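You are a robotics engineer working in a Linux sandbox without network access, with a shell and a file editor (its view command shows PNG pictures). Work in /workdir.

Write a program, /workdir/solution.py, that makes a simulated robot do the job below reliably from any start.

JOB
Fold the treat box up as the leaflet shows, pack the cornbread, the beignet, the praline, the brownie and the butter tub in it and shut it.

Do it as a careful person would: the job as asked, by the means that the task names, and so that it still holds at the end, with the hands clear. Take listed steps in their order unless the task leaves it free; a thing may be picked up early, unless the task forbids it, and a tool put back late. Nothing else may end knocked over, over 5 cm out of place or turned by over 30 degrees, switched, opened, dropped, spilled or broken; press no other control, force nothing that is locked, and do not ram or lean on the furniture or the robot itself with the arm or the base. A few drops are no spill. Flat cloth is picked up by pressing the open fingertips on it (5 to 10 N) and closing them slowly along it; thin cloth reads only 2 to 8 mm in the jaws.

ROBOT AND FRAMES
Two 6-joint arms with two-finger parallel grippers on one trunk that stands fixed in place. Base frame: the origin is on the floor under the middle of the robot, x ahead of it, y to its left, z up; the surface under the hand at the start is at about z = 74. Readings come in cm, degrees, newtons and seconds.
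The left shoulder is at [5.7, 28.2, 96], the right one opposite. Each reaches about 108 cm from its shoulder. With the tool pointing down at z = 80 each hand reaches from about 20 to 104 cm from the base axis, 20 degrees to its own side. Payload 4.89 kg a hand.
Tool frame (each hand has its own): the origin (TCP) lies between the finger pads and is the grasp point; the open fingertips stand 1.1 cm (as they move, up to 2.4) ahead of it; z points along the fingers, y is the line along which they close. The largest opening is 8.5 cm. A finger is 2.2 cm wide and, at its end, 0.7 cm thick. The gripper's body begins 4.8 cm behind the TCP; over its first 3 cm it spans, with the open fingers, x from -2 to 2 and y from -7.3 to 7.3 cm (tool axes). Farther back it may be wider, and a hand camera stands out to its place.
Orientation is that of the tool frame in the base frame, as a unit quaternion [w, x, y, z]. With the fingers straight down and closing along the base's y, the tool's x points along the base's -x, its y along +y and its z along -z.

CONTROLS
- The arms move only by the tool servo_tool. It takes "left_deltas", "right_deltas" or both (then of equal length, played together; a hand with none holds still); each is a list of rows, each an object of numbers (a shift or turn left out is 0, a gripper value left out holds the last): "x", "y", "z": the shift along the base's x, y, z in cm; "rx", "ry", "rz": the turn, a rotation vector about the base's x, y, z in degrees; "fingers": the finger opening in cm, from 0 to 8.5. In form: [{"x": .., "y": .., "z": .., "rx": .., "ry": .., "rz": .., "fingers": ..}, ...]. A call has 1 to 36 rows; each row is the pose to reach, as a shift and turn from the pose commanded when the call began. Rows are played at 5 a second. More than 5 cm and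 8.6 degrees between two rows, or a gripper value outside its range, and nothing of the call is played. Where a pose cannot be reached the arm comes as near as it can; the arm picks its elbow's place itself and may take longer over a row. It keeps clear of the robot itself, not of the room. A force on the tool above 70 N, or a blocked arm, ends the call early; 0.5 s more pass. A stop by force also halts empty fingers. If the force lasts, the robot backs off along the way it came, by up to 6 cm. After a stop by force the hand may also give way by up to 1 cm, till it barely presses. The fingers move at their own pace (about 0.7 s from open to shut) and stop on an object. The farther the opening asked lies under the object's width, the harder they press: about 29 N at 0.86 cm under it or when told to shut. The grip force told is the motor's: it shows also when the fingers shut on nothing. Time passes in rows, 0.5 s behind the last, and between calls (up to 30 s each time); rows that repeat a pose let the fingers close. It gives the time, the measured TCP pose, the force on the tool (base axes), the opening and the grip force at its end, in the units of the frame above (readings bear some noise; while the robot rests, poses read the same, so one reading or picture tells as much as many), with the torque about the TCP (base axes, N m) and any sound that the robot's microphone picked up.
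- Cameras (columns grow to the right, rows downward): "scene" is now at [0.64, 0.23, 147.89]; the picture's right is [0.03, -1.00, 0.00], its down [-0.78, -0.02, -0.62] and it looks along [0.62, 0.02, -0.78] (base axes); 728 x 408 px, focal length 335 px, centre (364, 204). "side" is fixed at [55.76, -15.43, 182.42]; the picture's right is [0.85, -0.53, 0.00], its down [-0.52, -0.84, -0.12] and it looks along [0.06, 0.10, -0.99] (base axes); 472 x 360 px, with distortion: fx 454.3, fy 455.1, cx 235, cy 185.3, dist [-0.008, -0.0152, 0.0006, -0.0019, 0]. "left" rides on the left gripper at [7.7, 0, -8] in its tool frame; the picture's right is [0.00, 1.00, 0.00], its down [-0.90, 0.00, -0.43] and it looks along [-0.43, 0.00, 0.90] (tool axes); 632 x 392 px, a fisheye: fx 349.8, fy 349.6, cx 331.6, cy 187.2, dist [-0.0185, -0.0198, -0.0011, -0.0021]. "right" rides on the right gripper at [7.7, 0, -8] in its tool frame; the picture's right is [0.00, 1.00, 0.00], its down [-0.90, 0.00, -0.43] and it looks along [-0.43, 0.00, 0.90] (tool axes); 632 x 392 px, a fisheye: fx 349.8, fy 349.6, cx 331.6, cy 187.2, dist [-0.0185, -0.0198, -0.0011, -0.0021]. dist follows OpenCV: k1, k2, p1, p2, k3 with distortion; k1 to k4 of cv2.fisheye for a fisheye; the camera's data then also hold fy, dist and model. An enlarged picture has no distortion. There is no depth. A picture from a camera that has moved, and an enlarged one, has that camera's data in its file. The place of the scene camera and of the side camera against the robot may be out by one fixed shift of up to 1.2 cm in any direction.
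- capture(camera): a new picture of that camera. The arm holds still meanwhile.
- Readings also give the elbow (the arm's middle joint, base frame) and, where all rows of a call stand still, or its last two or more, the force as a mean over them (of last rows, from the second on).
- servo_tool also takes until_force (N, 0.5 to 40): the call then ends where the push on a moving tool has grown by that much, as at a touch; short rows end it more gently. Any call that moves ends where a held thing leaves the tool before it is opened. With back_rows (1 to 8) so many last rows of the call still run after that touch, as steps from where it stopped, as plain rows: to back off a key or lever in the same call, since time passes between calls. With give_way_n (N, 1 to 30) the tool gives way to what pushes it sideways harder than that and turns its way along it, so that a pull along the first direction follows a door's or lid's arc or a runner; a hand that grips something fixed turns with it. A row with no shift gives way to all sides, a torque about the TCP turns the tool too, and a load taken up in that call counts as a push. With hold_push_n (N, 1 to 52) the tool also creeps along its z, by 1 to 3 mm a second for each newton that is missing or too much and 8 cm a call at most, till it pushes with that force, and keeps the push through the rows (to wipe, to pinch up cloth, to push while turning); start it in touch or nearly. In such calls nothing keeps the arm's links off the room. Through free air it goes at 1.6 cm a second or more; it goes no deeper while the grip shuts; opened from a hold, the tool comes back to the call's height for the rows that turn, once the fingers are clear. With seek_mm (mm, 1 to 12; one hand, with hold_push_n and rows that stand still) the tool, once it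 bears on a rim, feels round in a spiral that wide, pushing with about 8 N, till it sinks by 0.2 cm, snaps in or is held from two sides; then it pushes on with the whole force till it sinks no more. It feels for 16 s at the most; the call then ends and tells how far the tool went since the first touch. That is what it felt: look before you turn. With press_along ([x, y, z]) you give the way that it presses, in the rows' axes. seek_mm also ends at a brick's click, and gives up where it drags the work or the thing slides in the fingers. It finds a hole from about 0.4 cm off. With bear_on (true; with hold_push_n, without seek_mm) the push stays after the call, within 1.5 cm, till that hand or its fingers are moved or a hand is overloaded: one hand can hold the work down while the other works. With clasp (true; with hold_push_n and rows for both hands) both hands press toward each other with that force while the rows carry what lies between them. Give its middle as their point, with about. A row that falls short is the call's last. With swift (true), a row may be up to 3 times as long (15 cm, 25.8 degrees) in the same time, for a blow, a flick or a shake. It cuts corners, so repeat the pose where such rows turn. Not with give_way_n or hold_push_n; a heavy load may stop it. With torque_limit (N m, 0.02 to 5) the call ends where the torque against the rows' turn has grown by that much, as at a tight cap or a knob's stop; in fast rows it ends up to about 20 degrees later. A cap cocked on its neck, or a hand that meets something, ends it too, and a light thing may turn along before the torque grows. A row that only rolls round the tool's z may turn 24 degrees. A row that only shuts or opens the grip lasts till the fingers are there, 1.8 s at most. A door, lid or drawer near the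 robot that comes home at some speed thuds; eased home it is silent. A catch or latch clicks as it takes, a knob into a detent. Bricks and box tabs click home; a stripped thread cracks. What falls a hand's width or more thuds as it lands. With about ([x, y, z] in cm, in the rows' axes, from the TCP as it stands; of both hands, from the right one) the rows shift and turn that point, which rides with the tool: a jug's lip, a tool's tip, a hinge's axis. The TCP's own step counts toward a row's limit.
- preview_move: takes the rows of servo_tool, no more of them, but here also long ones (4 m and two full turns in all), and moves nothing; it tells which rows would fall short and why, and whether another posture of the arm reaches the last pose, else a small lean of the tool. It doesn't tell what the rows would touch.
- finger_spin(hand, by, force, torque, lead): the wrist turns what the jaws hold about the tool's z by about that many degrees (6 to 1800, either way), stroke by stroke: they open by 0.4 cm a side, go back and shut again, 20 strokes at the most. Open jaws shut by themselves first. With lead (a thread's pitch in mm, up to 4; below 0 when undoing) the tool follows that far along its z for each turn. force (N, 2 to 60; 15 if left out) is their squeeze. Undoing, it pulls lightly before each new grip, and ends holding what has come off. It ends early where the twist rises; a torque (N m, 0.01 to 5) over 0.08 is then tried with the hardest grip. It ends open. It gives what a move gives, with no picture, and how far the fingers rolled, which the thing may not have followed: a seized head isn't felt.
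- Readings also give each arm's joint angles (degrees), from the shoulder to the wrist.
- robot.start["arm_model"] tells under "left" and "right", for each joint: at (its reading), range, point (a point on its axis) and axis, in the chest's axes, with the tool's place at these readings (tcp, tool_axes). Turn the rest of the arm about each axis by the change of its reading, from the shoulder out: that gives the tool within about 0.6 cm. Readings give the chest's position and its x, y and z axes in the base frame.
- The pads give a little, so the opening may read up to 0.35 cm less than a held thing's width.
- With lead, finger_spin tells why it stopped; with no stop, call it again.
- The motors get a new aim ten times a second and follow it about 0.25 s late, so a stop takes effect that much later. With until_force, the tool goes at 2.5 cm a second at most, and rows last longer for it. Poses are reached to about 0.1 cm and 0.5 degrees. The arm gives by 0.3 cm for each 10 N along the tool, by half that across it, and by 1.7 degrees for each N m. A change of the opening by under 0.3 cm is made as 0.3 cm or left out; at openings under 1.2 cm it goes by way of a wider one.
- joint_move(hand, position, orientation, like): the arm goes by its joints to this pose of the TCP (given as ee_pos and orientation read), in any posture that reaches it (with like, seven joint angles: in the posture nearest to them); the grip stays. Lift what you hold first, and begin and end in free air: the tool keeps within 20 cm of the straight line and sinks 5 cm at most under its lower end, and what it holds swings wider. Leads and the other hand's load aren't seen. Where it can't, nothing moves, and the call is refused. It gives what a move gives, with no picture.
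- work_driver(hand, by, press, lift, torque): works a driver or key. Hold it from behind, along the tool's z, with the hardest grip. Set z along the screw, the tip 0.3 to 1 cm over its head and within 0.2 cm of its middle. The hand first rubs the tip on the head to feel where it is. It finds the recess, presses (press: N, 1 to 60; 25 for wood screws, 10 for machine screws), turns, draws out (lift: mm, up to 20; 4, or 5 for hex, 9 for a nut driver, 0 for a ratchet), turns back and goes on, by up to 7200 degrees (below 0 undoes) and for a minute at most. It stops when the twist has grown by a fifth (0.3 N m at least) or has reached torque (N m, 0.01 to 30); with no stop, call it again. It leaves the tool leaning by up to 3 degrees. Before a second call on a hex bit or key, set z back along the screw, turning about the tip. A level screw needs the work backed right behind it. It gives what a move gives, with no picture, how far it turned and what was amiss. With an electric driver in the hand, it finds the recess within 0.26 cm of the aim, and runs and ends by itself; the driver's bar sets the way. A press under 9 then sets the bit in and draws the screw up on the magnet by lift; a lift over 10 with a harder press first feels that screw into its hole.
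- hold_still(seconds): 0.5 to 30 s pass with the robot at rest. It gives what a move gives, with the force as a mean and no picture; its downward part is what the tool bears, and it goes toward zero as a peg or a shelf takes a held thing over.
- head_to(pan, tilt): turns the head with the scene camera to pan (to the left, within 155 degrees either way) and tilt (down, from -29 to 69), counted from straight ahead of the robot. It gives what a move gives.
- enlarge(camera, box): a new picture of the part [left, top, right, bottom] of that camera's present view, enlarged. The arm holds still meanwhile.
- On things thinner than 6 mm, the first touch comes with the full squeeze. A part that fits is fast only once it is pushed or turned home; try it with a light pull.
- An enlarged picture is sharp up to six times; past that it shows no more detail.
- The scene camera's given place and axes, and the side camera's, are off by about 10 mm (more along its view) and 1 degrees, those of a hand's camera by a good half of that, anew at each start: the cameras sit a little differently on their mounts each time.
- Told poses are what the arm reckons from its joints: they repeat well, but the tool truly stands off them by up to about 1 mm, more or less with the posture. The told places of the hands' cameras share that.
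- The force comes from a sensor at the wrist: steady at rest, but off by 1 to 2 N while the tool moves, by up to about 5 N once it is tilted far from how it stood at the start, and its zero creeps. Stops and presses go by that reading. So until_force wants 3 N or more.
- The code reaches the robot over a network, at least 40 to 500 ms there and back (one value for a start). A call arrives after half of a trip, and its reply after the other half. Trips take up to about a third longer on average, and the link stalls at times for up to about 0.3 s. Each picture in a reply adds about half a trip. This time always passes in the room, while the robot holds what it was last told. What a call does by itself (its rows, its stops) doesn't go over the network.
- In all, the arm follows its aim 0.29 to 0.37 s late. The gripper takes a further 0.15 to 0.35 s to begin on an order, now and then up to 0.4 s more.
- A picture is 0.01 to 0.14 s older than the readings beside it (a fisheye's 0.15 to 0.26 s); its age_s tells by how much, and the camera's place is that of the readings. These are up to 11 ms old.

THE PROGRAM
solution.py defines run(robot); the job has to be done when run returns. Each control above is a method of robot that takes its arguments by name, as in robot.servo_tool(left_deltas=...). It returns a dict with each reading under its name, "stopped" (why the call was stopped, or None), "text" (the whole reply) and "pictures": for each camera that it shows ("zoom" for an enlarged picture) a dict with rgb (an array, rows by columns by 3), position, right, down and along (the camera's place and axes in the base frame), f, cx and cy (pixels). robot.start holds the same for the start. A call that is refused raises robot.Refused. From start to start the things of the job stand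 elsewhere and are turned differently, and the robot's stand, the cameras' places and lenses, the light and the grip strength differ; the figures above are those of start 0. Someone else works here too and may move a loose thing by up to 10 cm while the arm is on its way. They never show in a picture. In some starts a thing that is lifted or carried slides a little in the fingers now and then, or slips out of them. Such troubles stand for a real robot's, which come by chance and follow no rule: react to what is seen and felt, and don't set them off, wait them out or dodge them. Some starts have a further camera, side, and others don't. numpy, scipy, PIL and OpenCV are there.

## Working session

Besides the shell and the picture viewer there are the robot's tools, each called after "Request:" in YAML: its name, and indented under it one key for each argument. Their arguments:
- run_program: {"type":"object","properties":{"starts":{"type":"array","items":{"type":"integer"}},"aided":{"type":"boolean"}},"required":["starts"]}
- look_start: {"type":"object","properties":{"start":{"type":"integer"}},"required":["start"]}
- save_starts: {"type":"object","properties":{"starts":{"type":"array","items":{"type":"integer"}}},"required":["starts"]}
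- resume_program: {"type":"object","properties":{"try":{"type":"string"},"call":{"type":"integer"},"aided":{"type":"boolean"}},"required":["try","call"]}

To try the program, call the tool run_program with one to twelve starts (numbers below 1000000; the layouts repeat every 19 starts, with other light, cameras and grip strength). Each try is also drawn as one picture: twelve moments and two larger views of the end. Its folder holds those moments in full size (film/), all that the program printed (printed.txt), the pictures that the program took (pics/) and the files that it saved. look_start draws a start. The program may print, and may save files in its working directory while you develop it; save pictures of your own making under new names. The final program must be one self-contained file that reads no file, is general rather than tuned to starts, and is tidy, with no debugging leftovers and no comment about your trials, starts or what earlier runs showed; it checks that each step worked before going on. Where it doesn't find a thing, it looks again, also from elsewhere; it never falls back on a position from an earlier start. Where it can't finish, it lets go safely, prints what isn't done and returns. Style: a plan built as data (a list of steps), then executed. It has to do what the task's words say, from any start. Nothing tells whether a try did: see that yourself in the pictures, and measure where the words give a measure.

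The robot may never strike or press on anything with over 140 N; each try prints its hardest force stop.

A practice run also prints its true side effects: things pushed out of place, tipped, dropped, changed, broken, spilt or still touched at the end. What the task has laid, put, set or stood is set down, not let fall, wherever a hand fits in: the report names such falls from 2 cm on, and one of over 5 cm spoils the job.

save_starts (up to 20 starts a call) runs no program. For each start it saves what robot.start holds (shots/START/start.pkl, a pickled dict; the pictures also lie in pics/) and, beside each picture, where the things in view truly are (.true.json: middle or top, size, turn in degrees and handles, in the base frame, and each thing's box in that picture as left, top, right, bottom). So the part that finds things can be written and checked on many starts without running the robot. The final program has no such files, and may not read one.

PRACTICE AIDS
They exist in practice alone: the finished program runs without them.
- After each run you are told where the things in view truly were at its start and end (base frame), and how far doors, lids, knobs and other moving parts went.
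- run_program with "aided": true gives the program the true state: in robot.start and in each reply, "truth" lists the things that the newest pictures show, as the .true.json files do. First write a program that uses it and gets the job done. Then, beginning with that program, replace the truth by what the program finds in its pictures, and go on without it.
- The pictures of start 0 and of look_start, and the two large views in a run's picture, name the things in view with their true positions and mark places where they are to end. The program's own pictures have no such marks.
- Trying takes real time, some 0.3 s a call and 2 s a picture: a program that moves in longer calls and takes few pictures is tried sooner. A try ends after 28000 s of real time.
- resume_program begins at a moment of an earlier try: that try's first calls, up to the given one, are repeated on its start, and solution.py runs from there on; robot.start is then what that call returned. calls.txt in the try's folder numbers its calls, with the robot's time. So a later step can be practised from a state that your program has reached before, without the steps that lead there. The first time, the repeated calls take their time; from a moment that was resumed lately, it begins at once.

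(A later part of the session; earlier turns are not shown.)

```bash
cd /workdir; ls; ls dev; wc -l dev/*.py; cat dev/a_core.py
```

```text
dev
pics
runs
shots
solution.py
start0
a_core.py
b_skills.py
cam.py
dbg.py
e1.py
e2.py
e3.py
e4.py
e5.py
e6.py
e7.py
e8.py
fake.py
geo.py
kin.py
lib0.py
mk.sh
mont.py
ops0.py
probe.pkl
rect.py
t.py
top.py
  347 dev/a_core.py
  397 dev/b_skills.py
   17 dev/cam.py
   70 dev/dbg.py
   25 dev/e1.py
   17 dev/e2.py
   32 dev/e3.py
   22 dev/e4.py
    3 dev/e5.py
   21 dev/e6.py
   22 dev/e7.py
   18 dev/e8.py
   36 dev/fake.py
   17 dev/geo.py
   43 dev/kin.py
   92 dev/lib0.py
   13 dev/mont.py
   37 dev/ops0.py
   19 dev/rect.py
    5 dev/t.py
   19 dev/top.py
 1272 total
"""Folds the flat treat box as its leaflet shows, packs the five foods in it and shuts it.

Lengths are in cm and angles in degrees. The box frame has its origin on the table under the middle
of the box's base, y toward the front wall and x across, toward the side that is farther from the robot.
"""
import re
from collections import namedtuple
from itertools import product

import cv2
import numpy as np
from scipy.optimize import least_squares
from scipy.spatial.distance import cdist
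from scipy.spatial.transform import Rotation

HANDS = ("left", "right")
OTHER = {"left": "right", "right": "left"}
X, Y, Z = np.eye(3)
DOWN = np.diag([-1.0, 1.0, -1.0])
Pose = namedtuple("Pose", "p R w")


class Trouble(Exception):
    """A step did not work out."""


class NoWay(Trouble):
    """The arms cannot get there."""


# ---------------------------------------------------------------- geometry

def vec(*values):
    return np.array(values, float)


def unit(v):
    return np.asarray(v, float) / np.linalg.norm(v)


def sin(degrees):
    return np.sin(np.radians(degrees))


def cos(degrees):
    return np.cos(np.radians(degrees))


def wrap(degrees, period=360):
    return (degrees + period / 2) % period - period / 2


def heading(v):
    return np.degrees(np.arctan2(v[1], v[0]))


def turned(rotvec):
    return cv2.Rodrigues(np.radians(np.asarray(rotvec, float)))[0]


def rotvec_of(R):
    return np.degrees(Rotation.from_matrix(R).as_rotvec())


def tool(camera, toward=0.0, lean=0.0):
    """Fingers down with the hand camera at one heading, then the wrist leant toward another."""
    return turned(lean * vec(-sin(toward), cos(toward), 0)) @ turned((camera + 180) * Z) @ DOWN


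def tip_length(w):
    """How far the fingertips stand ahead of the TCP at opening w."""
    return np.sqrt(5.715 ** 2 - (w / 2 - 0.6) ** 2) - 3.26


class Frame:
    """A place and a heading on the table."""

    def __init__(self, origin, yaw):
        self.origin, self.yaw, self.R = vec(*origin), float(yaw), turned(yaw * Z)

    def out(self, points):
        return np.asarray(points, float) @ self.R.T + self.origin

    def into(self, points):
        return (np.asarray(points, float) - self.origin) @ self.R

    def tip(self, point, R, w=0.0, part=(0, 0, 0)):
        """The TCP pose that puts the fingertips, or a part of them in tool axes, at a point of this frame."""
        R = self.R @ R
        return Pose(self.out(point) - R @ (vec(*part) + tip_length(w) * Z), R, w)


def raised(pose, height):
    return Pose(pose.p + height * Z, pose.R, pose.w)


# ---------------------------------------------------------------- the box

CARD = 0.19
WALL = 5.42
Panel = namedtuple("Panel", "parent hinge out outline")


def both_halves(half):
    return half + [(-x, y) for x, y in reversed(half)]


def box_panels():
    """The panels of the flat blank, each with a point of its crease and the way it lies from there."""
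    panels = {
        "base": Panel(None, (0, 0), (1, 0), both_halves([(8.6, -7.46), (8.6, 7.46)])),
        "front wall": Panel("base", (0, 7.46), (0, 1), both_halves([(8.65, 7.46), (8.65, 12.87)])),
        "wall top": Panel("front wall", (0, 12.87), (0, 1), both_halves([(8.4, 12.87), (8.4, 13.35)])),
        "inner wall": Panel("wall top", (0, 13.35), (0, 1), both_halves(
            [(8.37, 13.35), (8.08, 18.57), (6.39, 18.57), (6.39, 18.77), (3.1, 18.77), (3.1, 18.57)])),
        "back wall": Panel("base", (0, -7.46), (0, -1), both_halves([(8.6, -12.87), (8.6, -7.46)])),
        "lid": Panel("back wall", (0, -12.87), (0, -1), both_halves([(8.28, -27.07), (8.28, -12.87)])),
        "flap": Panel("lid", (0, -27.07), (0, -1), both_halves([(6.65, -31.67), (7.78, -27.07)])),
    }
    side = [(8.6, -7.23), (14.03, -7.23), (14.03, 7.23), (8.6, 7.23)]
    ear = [(8.85, 7.23), (13.87, 7.23), (13.87, 11.26), (12.88, 13.2), (8.85, 13.2)]
    wing = [(8.28, -13.3), (9.25, -13.46), (10.23, -14.1), (11.15, -15.14), (12.07, -16.55), (13.08, -18.4),
            (13.08, -24.65), (8.28, -26.5)]
    for name, sx in (("far", 1), ("near", -1)):
        panels[f"{name} side"] = Panel("base", (8.6 * sx, 0), (sx, 0), [(x * sx, y) for x, y in side])
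        panels[f"{name} wing"] = Panel("lid", (8.28 * sx, -21.5), (sx, 0), [(x * sx, y) for x, y in wing])
        for end, sy in (("front", 1), ("back", -1)):
            panels[f"{name} {end} ear"] = Panel(f"{name} side", (8.6 * sx, 7.23 * sy), (0, sy),
                                                [(x * sx, y * sy) for x, y in ear])
    return panels


PANELS = box_panels()


def folded(name, points, angles):
    """Where points of a flat panel are in the box frame, with the creases at these angles."""
    points = np.asarray(points, float)
    while name != "base":
        panel = PANELS[name]
        hinge = vec(*panel.hinge, CARD / 2)
        points = (points - hinge) @ turned(np.cross(vec(*panel.out, 0), Z) * angles.get(name, 0)).T + hinge
        name = panel.parent
    return points


def along_outline(outline, spacing):
    corners = np.array(outline, float)
    return np.vstack([np.linspace(a, b, int(np.linalg.norm(b - a) / spacing) + 1, endpoint=False)
                      for a, b in zip(corners, np.roll(corners, -1, 0))])


def card_points(angles):
    """Points on the card that stands up from the table, for keeping clear of it."""
    points = [vec(0, 0, -50)[None]]
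    for name, panel in PANELS.items():
        rim = along_outline(panel.outline, 1.4)
        flat = np.vstack([rim, (rim[::2] + rim.mean(0)) / 2])
        spots = folded(name, np.c_[flat, np.full(len(flat), CARD / 2)], angles)
        points.append(spots[spots[:, 2] > 0.8])
    return np.vstack(points)


# ---------------------------------------------------------------- the arms

JOINT_LIMITS = vec((-165, -90, 12, -60, 15, -168), (165, 107, 156, 268, 165, 168))
LINKS = ((0, 1, 8, 5.5), (1, 2, 3, 5.8), (2, 3, 12, 4.2), (3, 4, 4, 4.2), (4, 5, 4, 4.2), (5, 6, 4, 4.0))
FINGER_BALLS = 6


def arm_joints(hand, pose):
    """The joint angles and the points between the links at a pose, or None where it is out of reach."""
    mirror = vec(1, -1 if hand == "left" else 1, 1)
    shoulder = vec(6, -42, 96)
    along, across = mirror * pose.R[:, 2], mirror * pose.R[:, 0]
    wrist = mirror * pose.p - 24.21 * along
    away = np.hypot(*(wrist - shoulder)[:2])
    if away <= 14:
        return None
    q1 = np.radians(heading(wrist - shoulder)) - np.arcsin(13.4 / away)
    ahead, aside = vec(np.cos(q1), np.sin(q1), 0), vec(-np.sin(q1), np.cos(q1), 0)
    roll = np.arcsin(np.clip(-along @ aside, -0.999, 0.999))
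    up = -(along + np.sin(roll) * aside)
    pitch = np.arctan2(up @ ahead, up[2])
    link = np.cos(pitch) * ahead - np.sin(pitch) * Z
    bend = wrist - 10 * link
    far, high = (bend - shoulder) @ ahead, (bend - shoulder)[2]
    fold = (far ** 2 + high ** 2 - 42.5 ** 2 - 39.2 ** 2) / (2 * 42.5 * 39.2)
    if abs(fold) > 1:
        return None
    q3 = np.arccos(fold)
    q2 = np.arctan2(far, high) - np.arctan2(39.2 * np.sin(q3), 42.5 + 39.2 * fold)
    q6 = np.arctan2(link @ np.cross(along, across), -link @ across)
    elbow = shoulder + 0.7 * aside + 42.5 * (np.sin(q2) * ahead + np.cos(q2) * Z)
    points = np.array([shoulder + 13.8 * aside, elbow + 13.1 * aside, elbow, bend - 12.7 * aside, bend, wrist,
                       wrist + 13 * along])
    return np.degrees([q1, q2, q3, q2 + q3 - pitch, roll + np.pi / 2, q6]), points * mirror


def arm_balls(hand, pose):
    """Balls (x, y, z, radius) that cover an arm, its fingers first, or None where it cannot take the pose."""
    found = arm_joints(hand, pose)
    if found is None or (found[0] < JOINT_LIMITS[0]).any() or (found[0] > JOINT_LIMITS[1]).any():
        return None
    half, tip = pose.w / 2, tip_length(pose.w)
    balls = [(0, s * (half + 0.45), tip - h, 1.1) for h in (1.1, 2.4, 3.7) for s in (1, -1)]
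    balls += [(0, s * (half + 1.4), tip - 5.6, 1.9) for s in (1, -1)]
    balls += [(0, s * (4.5 + 0.2 * half), -6.4, 1.9) for s in (1, -1)]
    balls += [(0, 0, -7.6, 3.0), (-3.4, 0, -10.5, 2.7), (5, 0, -10.8, 2.0), (8.2, 0, -10.3, 2.6)]
    balls = np.array(balls, float)
    balls[:, :3] = balls[:, :3] @ pose.R.T + pose.p
    links = [np.c_[np.linspace(found[1][a], found[1][b], n), np.full(n, radius)] for a, b, n, radius in LINKS]
    return np.vstack([balls] + links)


def gap(a, b):
    return (cdist(a[:, :3], b[:, :3]) - a[:, 3:] - b[:, 3]).min()


def between(hand, a, b, step, turn):
    """Poses from a to b in even rows; the hand spins the way that its last joint allows."""
    def tilt_and_spin(pose):
        axis = np.cross(Z, -pose.R[:, 2])
        tilt = axis * np.degrees(np.arccos(np.clip(-pose.R[2, 2], -1, 1))) / max(np.linalg.norm(axis), 1e-9)
        spin = heading(-(turned(-tilt) @ pose.R)[:, 0])
        found = arm_joints(hand, pose)
        if found is not None:
            joints = (found[0][0] - found[0][5]) * (-1 if hand == "left" else 1)
            spin = joints + wrap(spin - joints)
        return tilt + spin * Z

    first, last = tilt_and_spin(a), tilt_and_spin(b)
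    count = max(1, int(np.ceil(max(np.linalg.norm(b.p - a.p) / step, np.linalg.norm(last - first) / turn) - 1e-6)))

    def at(f):
        now = first + f * (last - first)
        return Pose(a.p + f * (b.p - a.p), turned(now * (1, 1, 0)) @ turned(now * Z) @ DOWN, a.w + f * (b.w - a.w))
    return at, count


def rows_through(paths, step=4.5, turn=7.8):
    """Rows that lead each hand through its poses, the hands keeping pace with each other."""
    rows = {hand: [] for hand in paths}
    for i in range(1, max(map(len, paths.values()))):
        legs = {hand: between(hand, path[min(i - 1, len(path) - 1)], path[min(i, len(path) - 1)], step, turn)
                for hand, path in paths.items()}
        count = max(n for _, n in legs.values())
        for hand, (at, _) in legs.items():
            rows[hand] += [at(k / count) for k in range(1, count + 1)]
    return rows


def nearest_on(poses, point):
    """The pose on the line through these poses that is nearest to a point."""
    found = []
    for a, b in zip(poses, poses[1:]):
        leg = b.p - a.p
        found.append(b._replace(p=a.p + leg * np.clip((point - a.p) @ leg / max(leg @ leg, 1e-9), 0, 1)))
    return min(found, key=lambda pose: np.linalg.norm(pose.p - point))


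class Room:
    """The fixed things. The table's frame has x inward from its front edge and y = 0 at the leaflet's middle."""

    def __init__(self, table):
        self.table = table

    def clearance(self, balls):
        """How far an arm is from the room and from the robot's own stand and shoulder."""
        if balls is None:
            return -20.0
        depth, along, height = self.table.into(balls[:, :3]).T
        radius = balls[:, 3]

        def outside(*beyond):
            beyond = np.array(beyond)
            return np.linalg.norm(np.maximum(beyond, 0), axis=0) + np.minimum(beyond.max(0), 0) - radius

        slope = ((22.4 - depth) * 26.5 + height * 16.6) / np.hypot(26.5, 16.6)
        gaps = [outside(39.0 - depth, height - 14.4), outside(45 - depth, -22 - along), outside(53 - depth),
                outside(slope, height - 26.7, np.abs(along) - 21.2),
                outside(depth - 21, np.abs(along + 7) - 12.5, height - 3.4)[FINGER_BALLS:],
                outside(height)[FINGER_BALLS:], outside(balls[:, 0] - 15, balls[:, 2] - 82)]
        return min(min(g.min() for g in gaps), gap(balls[:FINGER_BALLS + 8], balls[FINGER_BALLS + 8:FINGER_BALLS + 11]) - 3.5)


class Arms:
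    """Moves the two arms and keeps track of what they were told."""

    def __init__(self, robot):
        self.robot, self.reply = robot, robot.start
        self.told = {hand: self.pose(hand) for hand in HANDS}
        self.carrying = False

    def pose(self, hand):
        w, x, y, z = self.reply[hand + "_orientation"]
        return Pose(vec(*self.reply[hand + "_ee_pos"]), Rotation.from_quat([x, y, z, w]).as_matrix(),
                    float(np.clip(self.reply[hand + "_grip_width"], 0, 8.5)))

    def force(self, hand):
        return vec(*self.reply.get(hand + "_mean force", self.reply[hand + "_wrist_force"]))

    def fingertip(self, hand, part=(0, 0, 0)):
        pose = self.pose(hand)
        return pose.p + pose.R @ (vec(*part) + tip_length(pose.w) * Z)

    def take_as_told(self, hand):
        """After pressing, the pose that was told is not known exactly; in free air it is where the hand is."""
        self.told[hand] = self.pose(hand)._replace(w=self.told[hand].w)

    def play(self, rows, **asked):
        """Plays rows of poses and tells whether a touch that was asked for ended them."""
        for first in range(0, max(map(len, rows.values())), 36):
            options = dict(asked)
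            chunk = {hand: poses[first:first + 36] for hand, poses in rows.items()}
            for hand, poses in chunk.items():
                told = self.told[hand]
                options[hand + "_deltas"] = [
                    dict(zip(("x", "y", "z", "rx", "ry", "rz", "fingers"),
                             map(float, np.r_[pose.p - told.p, rotvec_of(pose.R @ told.R.T), np.clip(pose.w, 0, 8.5)])))
                    for pose in poses]
            self.reply = self.robot.servo_tool(**options)
            text, stopped = self.reply["text"], self.reply["stopped"]
            fell_short = "out of reach" in text
            touched = bool(stopped) and "as much as was asked" in text
            for hand, poses in chunk.items():
                if touched:
                    self.told[hand] = nearest_on([self.told[hand]] + poses, self.pose(hand).p)
                elif stopped or fell_short or "hold_push_n" in options:
                    self.told[hand] = self.pose(hand)._replace(w=poses[-1].w)
                else:
                    self.told[hand] = poses[-1]
            if touched:
                return True
            if stopped and "left the tool" in stopped and not self.carrying:
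                row = int(re.search(r"row (\d+)", stopped).group(1))
                return self.play({hand: poses[min(first + row, len(poses)) - 1:] for hand, poses in rows.items()}, **asked)
            if stopped or fell_short:
                raise Trouble(f"a move ended early ({stopped or 'out of reach'})")
        return False

    def move(self, hand, poses, step=4.5, turn=7.8, dwell=0, **options):
        rows = rows_through({hand: [self.told[hand]] + list(poses)}, step, turn)[hand]
        return self.play({hand: rows + rows[-1:] * dwell}, **options)

    def wait(self, seconds):
        self.reply = self.robot.hold_still(seconds=seconds)
```

```bash
cd /workdir; cat dev/b_skills.py
```

```text
# ---------------------------------------------------------------- choosing and reaching poses

Stance = namedtuple("Stance", "room hand work hold")
ENOUGH = 2.0
FINGERS_APART = 2.4


def holds(frame, spots, height=CARD):
    """Ways to press two fingertips side by side on the card at one of these spots."""
    return [frame.tip((*spot, height + 1.1 * sin(lean)), tool(toward + flip, toward, lean), FINGERS_APART)
            for spot, toward, (lean, flip) in product(spots, range(0, 360, 30), ((12, 0), (25, 0), (25, 180), (38, 180)))]


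class Job:
    """The robot at work, with what it knows of the room and of the box."""

    def __init__(self, robot):
        self.arms = Arms(robot)
        self.room = self.box = None
        self.angles = {}
        self.holding = {}

    def card_gap(self, balls, angles, first=0):
        card = self.box.out(card_points(angles))
        return (cdist(balls[first:FINGER_BALLS + 8, :3], card) - balls[first:FINGER_BALLS + 8, 3:]).min()

    def best_stance(self, works, hold_poses, shapes, hands=HANDS):
        """The working hand, its path and the holding hand's pose that leave the most room."""
        card = self.box.out(np.vstack([card_points(angles) for angles in shapes]))
        best, best_score = Stance(-np.inf, None, None, None), -np.inf
        for hand in hands:
            holders = []
            kept = self.holding.get(OTHER[hand])
            if kept and not any(np.linalg.norm(kept.p - pose.p) < 0.5 for pose in hold_poses):
                kept = None
            for pose in [kept] * bool(kept) + hold_poses:
                balls = arm_balls(OTHER[hand], pose)
                room = min(self.room.clearance(balls), self.room.clearance(arm_balls(OTHER[hand], raised(pose, 8))))
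                if room > -3:
                    hand_balls = balls[:FINGER_BALLS + 8]
                    room = min(room, (cdist(hand_balls[:, :3], card) - hand_balls[:, 3:]).min() + 1.2)
                    holders.append((min(room, ENOUGH), 0.0 if pose is kept else 0.5, pose, balls))
            holders.sort(key=lambda holder: holder[1] - holder[0])
            for work, poses, handicap in works:
                balls = [arm_balls(hand, pose) for pose in poses]
                room = min(map(self.room.clearance, balls))
                if room < -10 or np.abs(np.diff([arm_joints(hand, pose)[0][5] for pose in poses])).max() > 120:
                    continue
                balls = np.vstack(balls)
                for hold_room, change, pose, hold_balls in holders:
                    if min(room, hold_room) - handicap - change > best_score:
                        least = min(room, hold_room, gap(balls, hold_balls))
                        if least - handicap - change > best_score:
                            best, best_score = Stance(least, hand, work, pose), least - handicap - change
        return best

    def route_room(self, rows, fixed, card):
        """The least room along rows of poses, the other hand staying where it is fixed."""
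        least = np.inf
        for i in range(len(next(iter(rows.values())))):
            balls = {hand: arm_balls(hand, rows[hand][i]) for hand in rows}
            least = min(least, *map(self.room.clearance, balls.values()))
            if least < -10:
                break
            for hand_balls in balls.values():
                near = hand_balls[:FINGER_BALLS + 8]
                least = min(least, (cdist(near[:, :3], card) - near[:, 3:]).min())
            both = {**fixed, **balls}
            if all(b is not None for b in both.values()):
                least = min(least, gap(both["left"], both["right"]))
        return least

    def parked(self, hand):
        side = 1 if hand == "left" else -1
        return Frame((0, 0, 0), 0).tip((40, 30 * side, 112), DOWN, self.arms.told[hand].w)

    def travel(self, **goals):
        """Takes one or both hands to poses in free air by a way that is clear."""
        starts = self.arms.told
        card = self.box.out(card_points(self.angles)) if self.box else vec(0, 0, 0)[None]
        fixed = {hand: arm_balls(hand, starts[hand]) for hand in HANDS if hand not in goals}

        def ways(hand):
            a, b = starts[hand], goals[hand]
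            outward = vec(0, 12 if hand == "left" else -12, 0)
            for lift, shift in ((0, 0), (6, 0), (6, 1), (14, 0), (14, 1), (24, 0), (24, 1.7)):
                top = max(a.p[2], b.p[2]) + lift
                ends = [Pose(vec(*p.p[:2], top) + shift * outward, p.R, p.w) for p in (a, b)]
                yield [a, *ends, b] if lift else [a, b, b, b]
            yield [a, raised(a, 6), self.parked(hand), raised(b, 6), b]

        def schedules(paths):
            yield paths
            if len(paths) == 2:
                for first in HANDS:
                    early, late = paths[first], paths[OTHER[first]]
                    yield {first: early[:-1] + early[-2:-1] * (len(late) - 2) + early[-1:],
                           OTHER[first]: late[:1] * (len(early) - 2) + late}

        needed = min(1.0, *(self.route_room({hand: [poses[hand]] for hand in goals}, fixed, card) - 0.3
                            for poses in (starts, goals)))
        choices = [dict(zip(goals, paths)) for paths in product(*map(ways, goals))]
        routes = sorted((rows_through(paths) for choice in choices for paths in schedules(choice)),
                        key=lambda rows: len(next(iter(rows.values()))))
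        for rows in routes:
            if self.route_room(rows, fixed, card) >= max(needed, -1.5):
                self.arms.play(rows)
                return
        raise NoWay("no clear way for the arms")

    def take_stance(self, stance, first):
        """Brings the working hand over its first pose and presses the card down with the other."""
        if stance.room < 0:
            raise Trouble("no room for both hands")
        holder = OTHER[stance.hand]
        if self.holding.get(holder) is stance.hold:
            try:
                return self.travel(**{stance.hand: first})
            except NoWay:
                pass
        self.let_go()
        self.travel(**{stance.hand: first, holder: raised(stance.hold, 7)})
        self.arms.move(holder, [raised(stance.hold, 2), raised(stance.hold, 0.8)], dwell=1)
        if not self.arms.move(holder, [raised(stance.hold, -0.6)], step=0.3, until_force=4):
            raise Trouble("the holding hand found nothing to press on")
        self.arms.move(holder, [self.arms.told[holder]], dwell=3, hold_push_n=20, press_along=[0, 0, -1], bear_on=True)
        self.holding[holder] = stance.hold

    def let_go(self):
        """Lifts the holding hand off the card."""
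        while self.holding:
            hand, _ = self.holding.popitem()
            pose = self.arms.told[hand]
            self.arms.move(hand, [raised(pose, 2), raised(pose, 7.5)], dwell=1)
            self.arms.take_as_told(hand)

    # ------------------------------------------------------------ folding

    def edge_pushes(self, name, offsets, lasts=(5, -8)):
        """Ways to set shut fingers against the free edge of a flat panel, as functions of (outward, height).

        The fingers lean in over the card, so that their leading edge is the lowest; they straighten up as they go.
        """
        panel = PANELS[name]
        out = vec(*panel.out, 0)
        inward = heading(-out)
        for offset, flip, lean, last in product(offsets, (0, 180), (13,), lasts):
            foot = vec(*panel.hinge, 0) + offset * np.cross(Z, out)

            def at(outward, height, done=0.0, foot=foot, flip=flip, lean=lean, last=last):
                R = tool(inward + flip, inward, lean + (last - lean) * done)
                return self.box.tip(foot + outward * out + height * Z, R, 0.0, (-1.1 if flip else 1.1, 0, 0))
            yield at, 0.3 * (last < 0)

    def feel_table(self, hand, at, length):
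        """Lowers the fingers outside a panel's edge; returns the height at which they just graze the table."""
        arms = self.arms
        arms.move(hand, [at(length + 0.7, 2), at(length + 0.7, 0.6)], dwell=2)
        idle = arms.force(hand)
        if not arms.move(hand, [at(length + 0.7, -0.5)], step=0.12, until_force=3):
            return -0.3, idle
        return (arms.told[hand].p - at(0, 0).p)[2] + 0.03 * ((arms.force(hand) - idle)[2] - 0.8), idle

    def bear_on_edge(self, hand, at, length, height, idle):
        """Creeps up to a panel's edge till the fingers bear on it with about 7 N; returns how far out they are then."""
        outward = unit(at(1, 0).p - at(0, 0).p)
        edge = length
        self.arms.move(hand, [at(length + 0.6, height), at(edge, height)], step=0.3, dwell=2)
        while edge > length - 1.2:
            push = self.arms.force(hand) - idle

            if push @ outward > 6:
                return edge
            edge -= np.clip((7.5 - push @ outward) * 0.045, 0.08, 0.3)
            self.arms.move(hand, [at(edge, height)], dwell=2)
        return None

    def lift_by_edge(self, hand, at, length, path, least=1.3):
        """Lifts a flat panel by friction on its edge: first a little, so that it stays ajar, then along the path.

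        The path holds (outward, height) of the edge, counted from where it lay.
        """
        arms = self.arms
        for _ in range(4):
            height, idle = self.feel_table(hand, at, length)
            edge = self.bear_on_edge(hand, at, length, height, idle)
            if edge is not None:
                rises = vec(0.07, 0.17, 0.35, 0.55, 0.78, 1, 1) * 1.15 * np.sqrt(length)
                pry = [at(edge - length + np.sqrt(length ** 2 - rise ** 2), height + rise) for rise in rises]
                arms.move(hand, pry + [at(length + 0.6, up) for up in (0.8 * rises[-1], 0.9, height + 0.2)])
                edge = self.bear_on_edge(hand, at, length, height + 0.2, idle)
            if edge is not None:
                arms.move(hand, [at(edge + outward, up - 0.4) for outward, up in path], dwell=2)
                log(self, "lifted")
                if np.linalg.norm(arms.force(hand) - idle) > least:
                    return idle
            arms.move(hand, [raised(arms.told[hand], 1), at(length + 0.7, 4)])
        raise Trouble("the card's edge slips off the fingers")

    def crease(self, name, length, final, offsets, spots):
        """Lifts a flat panel and pushes it over well past upright, since it springs back."""
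        radius = 0.76 * length

        def over(at, angles):
            return [at(radius * cos(a) + 0.09 * sin(a), 0.1 + radius * sin(a) - 0.09 * cos(a), min(1, (a - 55) / 70))
                    for a in angles]

        works = [(at, [at(length + 0.8, 8), at(length + 0.8, 0), *over(at, (90, final))], handicap)
                 for at, handicap in self.edge_pushes(name, offsets)]
        shapes = [{**self.angles, name: a} for a in (100, 125, final)]
        stance = self.best_stance(works, holds(self.box, spots), shapes)
        hand, at = stance.hand, stance.work
        self.take_stance(stance, at(length + 0.8, 8))
        idle = self.lift_by_edge(hand, at, length, [(length * (cos(a) - 1), length * sin(a))
                                                    for a in (10, 16, 23, 31, 39, 47, 55)])
        self.arms.move(hand, over(at, [*np.linspace(72, 145, 7), *np.linspace(150, final, 5)]), dwell=2)
        self.arms.wait(5)
        log(self, name)
        self.arms.move(hand, over(at, np.linspace(final, 95, 3)[1:]) + [at(0.5, length + 2.5, 0.6)])
        self.angles[name] = 89

    def fold_side(self, side):
        sx = 1 if side == "far" else -1
        self.crease(f"{side} side", WALL, 162, (-4.5, 4.5, 0), [(-2 * sx, y) for y in (-4, 4)])
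        self.angles.update({f"{side} front ear": -15, f"{side} back ear": -15})

    def fold_ear(self, side, end):
        """Takes an ear loosely between the fingers, holds it nearly flat against its side and sets the side upright."""
        sx, sy = (1 if side == "far" else -1), (1 if end == "front" else -1)
        foot = vec(8.6 * sx, 7.23 * sy, 0)

        def fork(flip, lean):
            def at(angle, up=0.0, w=0.7):
                ear = vec(-sx * sin(angle), sy * cos(angle), 0)
                return self.box.tip(foot + 4.7 * ear + (3.2 + up) * Z,
                                    turned(lean * np.cross(Z, ear)) @ tool(heading(ear) + flip), w)
            return at

        def nudge(at):
            R = at(88).R if end == "front" else None
            R = self.box.R.T @ at(88).R
            return [self.box.tip((sx * x, 5.5 * sy, z), R, 0.7) for x, z in ((11.3, 7.5), (11.3, 4.2), (9.62, 4.2), (10.6, 4.4), (10.6, 9))]

        forks = [(fork(flip, lean), abs(lean) / 40) for flip, lean in product((0, 180), (0, -12, 12))]
        works = [(at, [at(-10, 6, 5), at(-10, 0, 5), at(50), at(100), at(160), at(88), nudge(at)[1]], handicap) for at, handicap in forks]
        spots = [(0, -2 * sy), (0, -4 * sy), (-3 * sx, -2 * sy), (-4 * sx, 0), (0, -11)][:5 if end == "front" else 4]
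        stance = self.best_stance(works, holds(self.box, spots), [self.angles])
        hand, at = stance.hand, stance.work
        self.take_stance(stance, at(-10, 6, 5))
        self.arms.move(hand, [at(-10, 2, 5), at(-10, 0, 5), at(-10)], dwell=4)
        self.arms.move(hand, [at(a) for a in np.linspace(-2.5, 160, 22)], dwell=2)
        self.arms.wait(6)
        log(self, "held")
        self.arms.move(hand, [at(a) for a in np.linspace(152.5, 90, 9)] + [at(90, 2), at(90, 4.5)], dwell=1)
        log(self, "let")
        self.arms.move(hand, nudge(at)[:2], dwell=1)
        self.arms.move(hand, nudge(at)[2:3], step=0.5, dwell=2)
        log(self, "nudged")
        self.arms.move(hand, nudge(at)[3:])
        self.angles[f"{side} {end} ear"] = 88

    def curl_point(self, wall, curl, along):
        """(y, z) of the point of the inner wall's outer face that lies so far from its crease."""
        top = min(0.78 * curl, 90)
        angles = {"front wall": wall, "wall top": top, "inner wall": curl - top}
        return folded("inner wall", (0, 13.35 + along, 0), angles)[1:]

    def raise_front(self):
        """Lifts the front strip by its end and pushes it up, so that it stays standing."""
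        shapes = [(48, 62), (62, 60), (75, 58)]

        def along(at):
            return [at(*self.curl_point(wall, curl, 4.1) - (13.35, 0), (wall - 40) / 40) for wall, curl in shapes]

        works = [(at, [at(6, 8), at(6, 0), *along(at)], handicap) for at, handicap in self.edge_pushes("inner wall", (0,))]
        stance = self.best_stance(works, holds(self.box, [(0, -4), (0, -3), (0, -2)]), [self.angles])
        hand, at = stance.hand, stance.work
        self.take_stance(stance, at(6, 8))
        self.lift_by_edge(hand, at, 5.22, [self.curl_point(wall, curl, 5.22) - (18.57, 0.2) for wall, curl in
                                           ((0, 12), (2, 17), (5, 23), (10, 30), (15, 39), (21, 47), (28, 54), (36, 60))])
        self.arms.move(hand, along(at), step=1, dwell=5)
        log(self, "up")
        self.arms.move(hand, [at(2.5, 8.5, 0.8), at(4, 13, 0.8)])
        self.angles.update({"front wall": 48, "wall top": 14, "inner wall": 12})

    def tuck_front(self):
        """Rolls the inner wall over the ears with one finger and pinches it home against the front wall.

        The other hand presses both back ears down meanwhile, which keeps the sides upright.
        """
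        push = [(18, 7, 4.6), (13.5, 7.6, 4.6), (10, 8.4, 4.6), (7, 8.6, 4.6), (5.2, 7.8, 4.6), (4.3, 6.6, 4.5), (4, 5.6, 4.3)]
        pinch = [(4, 4.8, 3.9), (4.1, 3.3, 3.6), (4.5, 2.2, 3.15), (5.0, 1.6, 2.6), (5.5, 1.6, 2.1), (6.0, 1.7, 1.6), (6.5, 1.85, 1.1), (7.22, 2.0, 0)]

        def jaws(camera, aside):
            def at(y, z, w):
                return self.box.tip((0, y + w / 2, z), tool(camera, 0, aside), w)
            return at

        works = [(at, [at(18, 14, 4.6)] + [at(*p) for p in push[::3] + pinch[-1:]], abs(aside) / 40)
                 for camera, aside in product((0, 180), (0, -10, 10)) for at in [jaws(camera, aside)]]
        stance = self.best_stance(works, holds(self.box, [(0, -4), (0, -3), (0, -2)]), [self.angles])
        hand, at = stance.hand, stance.work
        self.take_stance(stance, at(18, 14, 4.6))
        log(self, "held")
        self.arms.move(hand, [at(*p) for p in push[:4]], step=1.5)
        log(self, "pushed")
        self.arms.move(hand, [at(*p) for p in push[4:] + pinch[:2]], step=0.4)
        for p in pinch[2:]:
            self.arms.move(hand, [at(*p)], step=0.4, dwell=2)
            log(self, p, self.arms.pose(hand).w)
            if self.arms.force(hand)[2] > 15: break
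        self.arms.move(hand, [self.arms.told[hand]], dwell=5)
        log(self, "pinched", self.arms.pose(hand).w)
        self.arms.move(hand, [at(5.9, 2, 2.6)], dwell=4)
        self.arms.move(hand, [at(5.9, 9, 2.6)], step=2)
        self.angles.update({"front wall": 90, "wall top": 90, "inner wall": 90})

    def shift_box(self, goal):
        """Takes the box by its front wall and slides it to another place."""
        self.let_go()
        start = self.box

        def grip(frame, camera, z=2.6, w=0.0):
            return frame.tip((0, 7.22, z), tool(camera), w)

        hand, camera = "left", 0
        self.travel(**{hand: grip(start, camera, 9, 2.6), OTHER[hand]: self.parked(OTHER[hand])})
        self.arms.move(hand, [grip(start, camera, 2.6, 2.6), grip(start, camera)], step=2, dwell=4)
        self.arms.move(hand, [grip(goal, camera)], step=1.5, turn=4, dwell=1)
        self.box = goal
        self.arms.move(hand, [grip(goal, camera, 2.6, 2.6)], dwell=4)
        self.arms.move(hand, [grip(goal, camera, 9, 2.6)], step=2)

    def fold_wing(self, side):
        sx = 1 if side == "far" else -1
        self.crease(f"{side} wing", 4.8, 152, (0, -2, 2), [(-2 * sx, y) for y in (-17, -20, -23)])

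    def fold_flap(self):
        self.crease("flap", 4.6, 174, (0, -4, 4), [(0, y) for y in (-15, -17, -19)])

    def wall_holds(self):
        return [self.box.tip((0, 8.0, 5.45), tool(90 + flip, 90, lean), FINGERS_APART) for flip, lean in product((0, 180), (25,))]

    def on_lid(self, at, shapes, s):
        points = [folded("lid", (0, -12.87 - s, 0), {"back wall": wall, "lid": lid}) for wall, lid in shapes]
        return [at(-12.87 - y, z, 1) for _, y, z in points]

    def raise_lid(self):
        """Lifts the lid by friction on its folded end and pushes it on till the back wall stands."""
        length = 14.3

        def corner(wall, lid):
            _, y, z = folded("lid", (0, -12.87 - length, 0), {"back wall": wall, "lid": lid})
            return -12.87 - y, z

        def pushing(at):
            leaning = [(60, 40), (75, 36), (90, 35)]
            return [at(corner(*shape)[0], corner(*shape)[1] - 2.4, 0.7) for shape in ((28, 44), (43, 43))] + self.on_lid(at, leaning, 12)

        works = [(at, [at(length + 1, 8), at(length + 1, 0), *pushing(at)[::2]], handicap)
                 for at, handicap in self.edge_pushes("lid", (0,), lasts=(-8,))]
        stance = self.best_stance(works, self.wall_holds(), [{}])
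        hand, at = stance.hand, stance.work
        self.take_stance(stance, at(length + 1, 8))
        self.lift_by_edge(hand, at, length, [vec(*corner(*shape)) - (length, 1.7) for shape in
                                             ((0, 12), (0, 17), (0, 23), (1, 30), (5, 36), (14, 42))], 0.4)
        for pose in pushing(at):
            self.arms.move(hand, [pose], step=1.5, dwell=1)
            log(self, "push")
        self.arms.wait(5)
        self.arms.move(hand, self.on_lid(at, [(70, 30), (50, 25), (40, 15)], 11.5) + [at(8, 22, 1)], step=2)
        self.angles.update({"back wall": 50, "lid": 28})

    def shut_lid(self):
        """Pushes the lid over and down while the other hand holds the front wall."""
        shapes = [(35, 15), (55, 25), (75, 30), (90, 35), (90, 45), (90, 55), (90, 65), (90, 72), (90, 78), (90, 84), (90, 90)]
        works = [(at, self.on_lid(at, shapes[::3] + shapes[-1:], 9.5), handicap)
                 for at, handicap in self.edge_pushes("lid", (0,), lasts=(-8, -20))]
        stance = self.best_stance(works, self.wall_holds(), [{}])
        hand, at = stance.hand, stance.work
        self.take_stance(stance, at(8, 22, 1))
        self.arms.move(hand, self.on_lid(at, shapes[:4], 9.5), step=2)
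        log(self, "up")
        for shape in shapes[4:]:
            self.arms.move(hand, self.on_lid(at, [shape], 9.5), step=0.8, dwell=1)
            log(self, shape)
            if self.arms.force(hand)[2] > 12: break
        self.arms.wait(6)
        log(self, "held"); look(self)
        self.arms.move(hand, [raised(self.arms.told[hand], 1.5)], step=0.5)
        log(self, "eased")
        self.arms.move(hand, [raised(self.arms.told[hand], 10)])
        log(self, "off")
        self.let_go()
        self.arms.wait(3)
```

```bash
cd /workdir; cat dev/dbg.py; echo -----; cat dev/e5.py; echo -----; cat dev/mk.sh; echo -----; cat dev/fake.py; echo ----; cat dev/cam.py; echo ----; cat dev/mont.py
```

```text
import pickle, base64, time
np.set_printoptions(precision=2, suppress=True, linewidth=200)
SHORT={"right side":"ns","left side":"fs","right front ear":"nfe","left front ear":"ffe","right back ear":"nbe","left back ear":"fbe","front wall":"fw","wall top":"wt","inner wall":"iw","back wall":"bw","lid":"lid","right lid wing":"nw","left lid wing":"fwg","lid flap":"flap"}
SEEN={}; LAST={}
def truth(job):
    for t in job.arms.reply.get("truth",[]): SEEN[t["name"]]=t
    return SEEN
def log(job,*what):
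    r=job.arms.reply; truth(job); out=[]
    for t in r.get("truth",[]):
        if t["name"]=="treat box": out.insert(0,f"box{job.box.into(t['centre'])} {wrap(t['yaw']+180-job.box.yaw):.0f}/{t['tilt']}")
        elif t["name"][10:] in SHORT and abs(t["now"]-LAST.get(t["name"],0))>1.2: out.append(f"{SHORT[t['name'][10:]]}={t['now']:.0f}"); LAST[t["name"]]=t["now"]
    F=[np.round(job.arms.force(h)@job.box.R,1) for h in HANDS]
    snd=[l for l in r["text"].split("\n") if any(k in l for k in ("sound","heard","click","thud","icrophone"))]
    print(f"#{N[0]} t{r['t']:.0f}",*what,*out[:1],*sorted(out[1:]),"F",*F,*snd)
N=[0]
class Counting:
    def __init__(s,robot): s.r=robot; s.start=robot.start; s.Refused=robot.Refused
    def __getattr__(s,k):
        def f(**kw):
            r=getattr(s.r,k)(**kw); N[0]+=1
            bad=[l for l in r["text"].split("\n") if "leant" in l or "its limit" in l or "out of reach" in l]
            if bad: print(N[0],bad,r["left_joint angles"],r["right_joint angles"])
            return r
        return f
def true_frames(job):
    t=truth(job); b=t["treat box"]; job.box=Frame((*b["centre"][:2],74),b["yaw"]+180)
    if job.room is None:
        l=t["box leaflet"]; f=Frame((*l["centre"][:2],74),l["yaw"]+90); job.room=Room(Frame(f.out((-32,0,0)),f.yaw))
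def look(job,p=(0,0,2),rad=14,cam="scene"):
    r=job.arms.robot.capture(camera=cam); c=r["pictures"][cam]
    d=job.box.out(p)-c["position"]; z=d@c["along"]
    u=c["cx"]+c["f"]*(d@c["right"])/z; v=c["cy"]+c["f"]*(d@c["down"])/z; k=rad*c["f"]/z; H,W=c["rgb"].shape[:2]
    job.arms.robot.enlarge(camera=cam,box=[int(max(0,u-k*W/H)),int(max(0,v-k)),int(min(W,u+k*W/H)),int(min(H,v+k))])
_ts=Job.take_stance
def _take(self,stance,*a):
    first=a[0]
    def d(P): R=self.box.R.T@P.R; return f"cam{heading(R[:,0]):.0f} lean{np.degrees(np.arccos(np.clip(-R[2,2],-1,1))):.0f}@{heading(-R[:,2]):.0f}"
    if stance.hand: print(f"  stance {stance.room:.1f} {stance.hand} {d(first)} hold{self.box.into(stance.hold.p+stance.hold.R[:,2]*2.4)[:2].round(0)} {d(stance.hold)}")
    _ts(self,stance,*a)
Job.take_stance=_take
_play=Arms.play
VERB=[None]
def _p(self,rows,**kw):
    r=_play(self,rows,**kw); job=VERB[0]
    if job:
        for h in rows:
            e=(self.pose(h).p-self.told[h].p)@job.box.R
            print(f"   {N[0]} {h[0]} {'T' if r else '-'} tip{job.box.into(self.fingertip(h))} err{e} F{np.round(self.force(h)@job.box.R,1)}")
    return r
Arms.play=_p
def verbose(job,on): VERB[0]=job if on else None
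STATE=None
def steps_run(robot,steps):
    job=Job(Counting(robot)); first=0
    if STATE:
        first,N[0],d,told,seen=pickle.loads(base64.b64decode(STATE)); SEEN.update(seen)
        job.box=Frame(*d["box"]); job.room=Room(Frame(*d["table"])); job.angles=d["angles"]; job.holding={h:Pose(*v) for h,v in d["holding"].items()}; job.__dict__.update(d.get("more",{}))
        job.arms.told={h:Pose(*v) for h,v in told.items()}
    for i,(name,*args) in list(enumerate(steps))[first:]:
        true_frames(job)
        d=dict(box=(job.box.origin,job.box.yaw),table=(job.room.table.origin,job.room.table.yaw),angles=job.angles,holding={h:tuple(v) for h,v in job.holding.items()})
        pickle.dump((i,N[0],d,{h:tuple(v) for h,v in job.arms.told.items()},SEEN),open(f"state{i}.pkl","wb"))
        t=time.time(); print(f"== {i} {getattr(name,'__name__',name)} {args} at call {N[0]}")
        try: (getattr(job,name) if isinstance(name,str) else lambda *a: name(job,*a))(*args)
        except Trouble as e: log(job,"TROUBLE",e); break
        log(job,"done")
    look(job)
-----
def shift(job): job.shift_box(Frame((66,-12,74),0))
def run(robot):
    steps_run(robot,[("fold_side","far"),("fold_side","near")]+[("fold_ear",s,e) for e in ("back","front") for s in ("near","far")]+[("raise_front",),("tuck_front",),(shift,),("fold_wing","far"),("fold_wing","near"),("fold_flap",),("raise_lid",),("shut_lid",)])
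-----
#!/bin/bash
# mk.sh main.py [run_dir state_index]
cd /workdir; cat dev/a_core.py dev/b_skills.py dev/dbg.py $1 > solution.py
if [ -n "$2" ]; then python3 - "$2" "$3" <<'PY'
import sys,base64,glob,pickle
d=glob.glob(f'/workdir/runs/{sys.argv[1]}*')[0]; f=glob.glob(f'{d}/**/state{sys.argv[2]}.pkl',recursive=True)[0]
b=open(f,'rb').read(); print(d,'call',pickle.loads(b)[1])
open('/workdir/solution.py','a').write(f'STATE={base64.b64encode(b)!r}\n')
PY
fi
-----
"dry run without physics"
import sys,json,time; sys.path.insert(0,'/workdir/dev')
from cam import load
import os; os.chdir('/tmp')
exec(open('/workdir/solution.py').read())
class Fake:
    Refused=RuntimeError
    def __init__(s,i):
        st,th=load(i); s.start=dict(st); s.start['truth']=list(th.values()); s.t=0
        s.P={h:(vec(*st[h+'_ee_pos']),DOWN,8.5) for h in HANDS}; s.last=s.start
    def rep(s,stop=None):
        r=dict(s.start); r['t']=s.t; r['text']='as much as was asked' if stop else ''; r['stopped']=stop
        for h,(p,R,w) in s.P.items():
            q=Rotation.from_matrix(R).as_quat(); r[h+'_ee_pos']=p; r[h+'_orientation']=[q[3],*q[:3]]; r[h+'_grip_width']=w
        return r
    def servo_tool(s,**kw):
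        for h in HANDS:
            rows=kw.get(h+'_deltas')
            if not rows: continue
            A=np.array([[r[k] for k in('x','y','z','rx','ry','rz')] for r in rows]); A=np.vstack([np.zeros(6),A])
            assert len(rows)<=36 and np.linalg.norm(np.diff(A[:,:3],axis=0),axis=1).max()<=5.0
            Rs=Rotation.from_rotvec(np.radians(A[:,3:])); assert np.degrees((Rs[1:]*Rs[:-1].inv()).magnitude()).max()<=8.6
            f=0.55 if 'until_force' in kw else 1
            p,R,w=s.P[h]; s.P[h]=(p+f*A[-1,:3],turned(f*A[-1,3:])@R,rows[-1]['fingers']); n=len(rows)
        s.t+=n*.2+.9
        return s.rep('touch' if 'until_force' in kw else None)
    def capture(s,**kw): return s.rep()
    enlarge=hold_still=head_to=capture
_tf=true_frames
def true_frames(job):
    if job.box is None: _tf(job)
Job.bear_on_edge=lambda s,h,at,L,*a:L-0.3
Arms.force=lambda s,h:vec(0,0,5.0)
Job.feel_table=lambda s,*a:(0.0,vec(0,0,0))
for i in eval(sys.argv[1]):
    t=time.time(); SEEN.clear(); run(Fake(i)); print('cpu',round(time.time()-t,1))
----
import json,cv2,numpy as np,pickle
def project(c,P):
    D=np.asarray(P,float)-np.array(c['position']); x=D@np.array(c['right']); y=D@np.array(c['down']); z=D@np.array(c['along'])
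    fy=c.get('fy',c['f'])
    if c.get('model')=='fisheye':
        r=np.hypot(x,y)+1e-9; t=np.arctan2(r,z); k=c['dist']; td=t*(1+k[0]*t**2+k[1]*t**4+k[2]*t**6+k[3]*t**8)
        return c['cx']+c['f']*td*x/r, c['cy']+fy*td*y/r
    x=x/z;y=y/z
    if 'dist' in c:
        k1,k2,p1,p2,k3=c['dist']; r2=x*x+y*y; g=1+k1*r2+k2*r2**2+k3*r2**3
        x,y=x*g+2*p1*x*y+p2*(r2+2*x*x), y*g+p1*(r2+2*y*y)+2*p2*x*y
    return c['cx']+c['f']*x, c['cy']+fy*y
def load(i):
    s=pickle.load(open(f'/workdir/shots/{i}/start.pkl','rb')); th={}
    for c in s['pictures']:
        for t in json.load(open(f'/workdir/shots/{i}/pics/000_{c}.true.json'))['things']: th[t['name']]=t
    return s,th
----
import sys,glob
from PIL import Image, ImageDraw
d=sorted(glob.glob('/workdir/runs/*'))[-1] if sys.argv[1]=='last' else glob.glob(f'/workdir/runs/{sys.argv[1]}*')[0]
pat=sys.argv[2]; cols=int(sys.argv[3]); 
fs=sorted(glob.glob(f'{d}/pics/*{pat}.png')); fs=[f for f in fs if '/000_' not in f]
if len(sys.argv)>4: fs=eval('fs['+sys.argv[4]+']')
sc=float(sys.argv[5]) if len(sys.argv)>5 else 1
ims=[Image.open(f) for f in fs]; ims=[i.resize((int(i.width*sc),int(i.height*sc)),Image.LANCZOS) for i in ims]
w=max(i.width for i in ims);h=max(i.height for i in ims)
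W=Image.new('RGB',(w*cols,h*((len(ims)+cols-1)//cols)))
for j,im in enumerate(ims):
    ImageDraw.Draw(im).text((3,3),fs[j].split('/')[-1],fill=(255,255,0)); W.paste(im,((j%cols)*w,(j//cols)*h))
W.save('/tmp/a.png'); print(d,len(fs),W.size)
```

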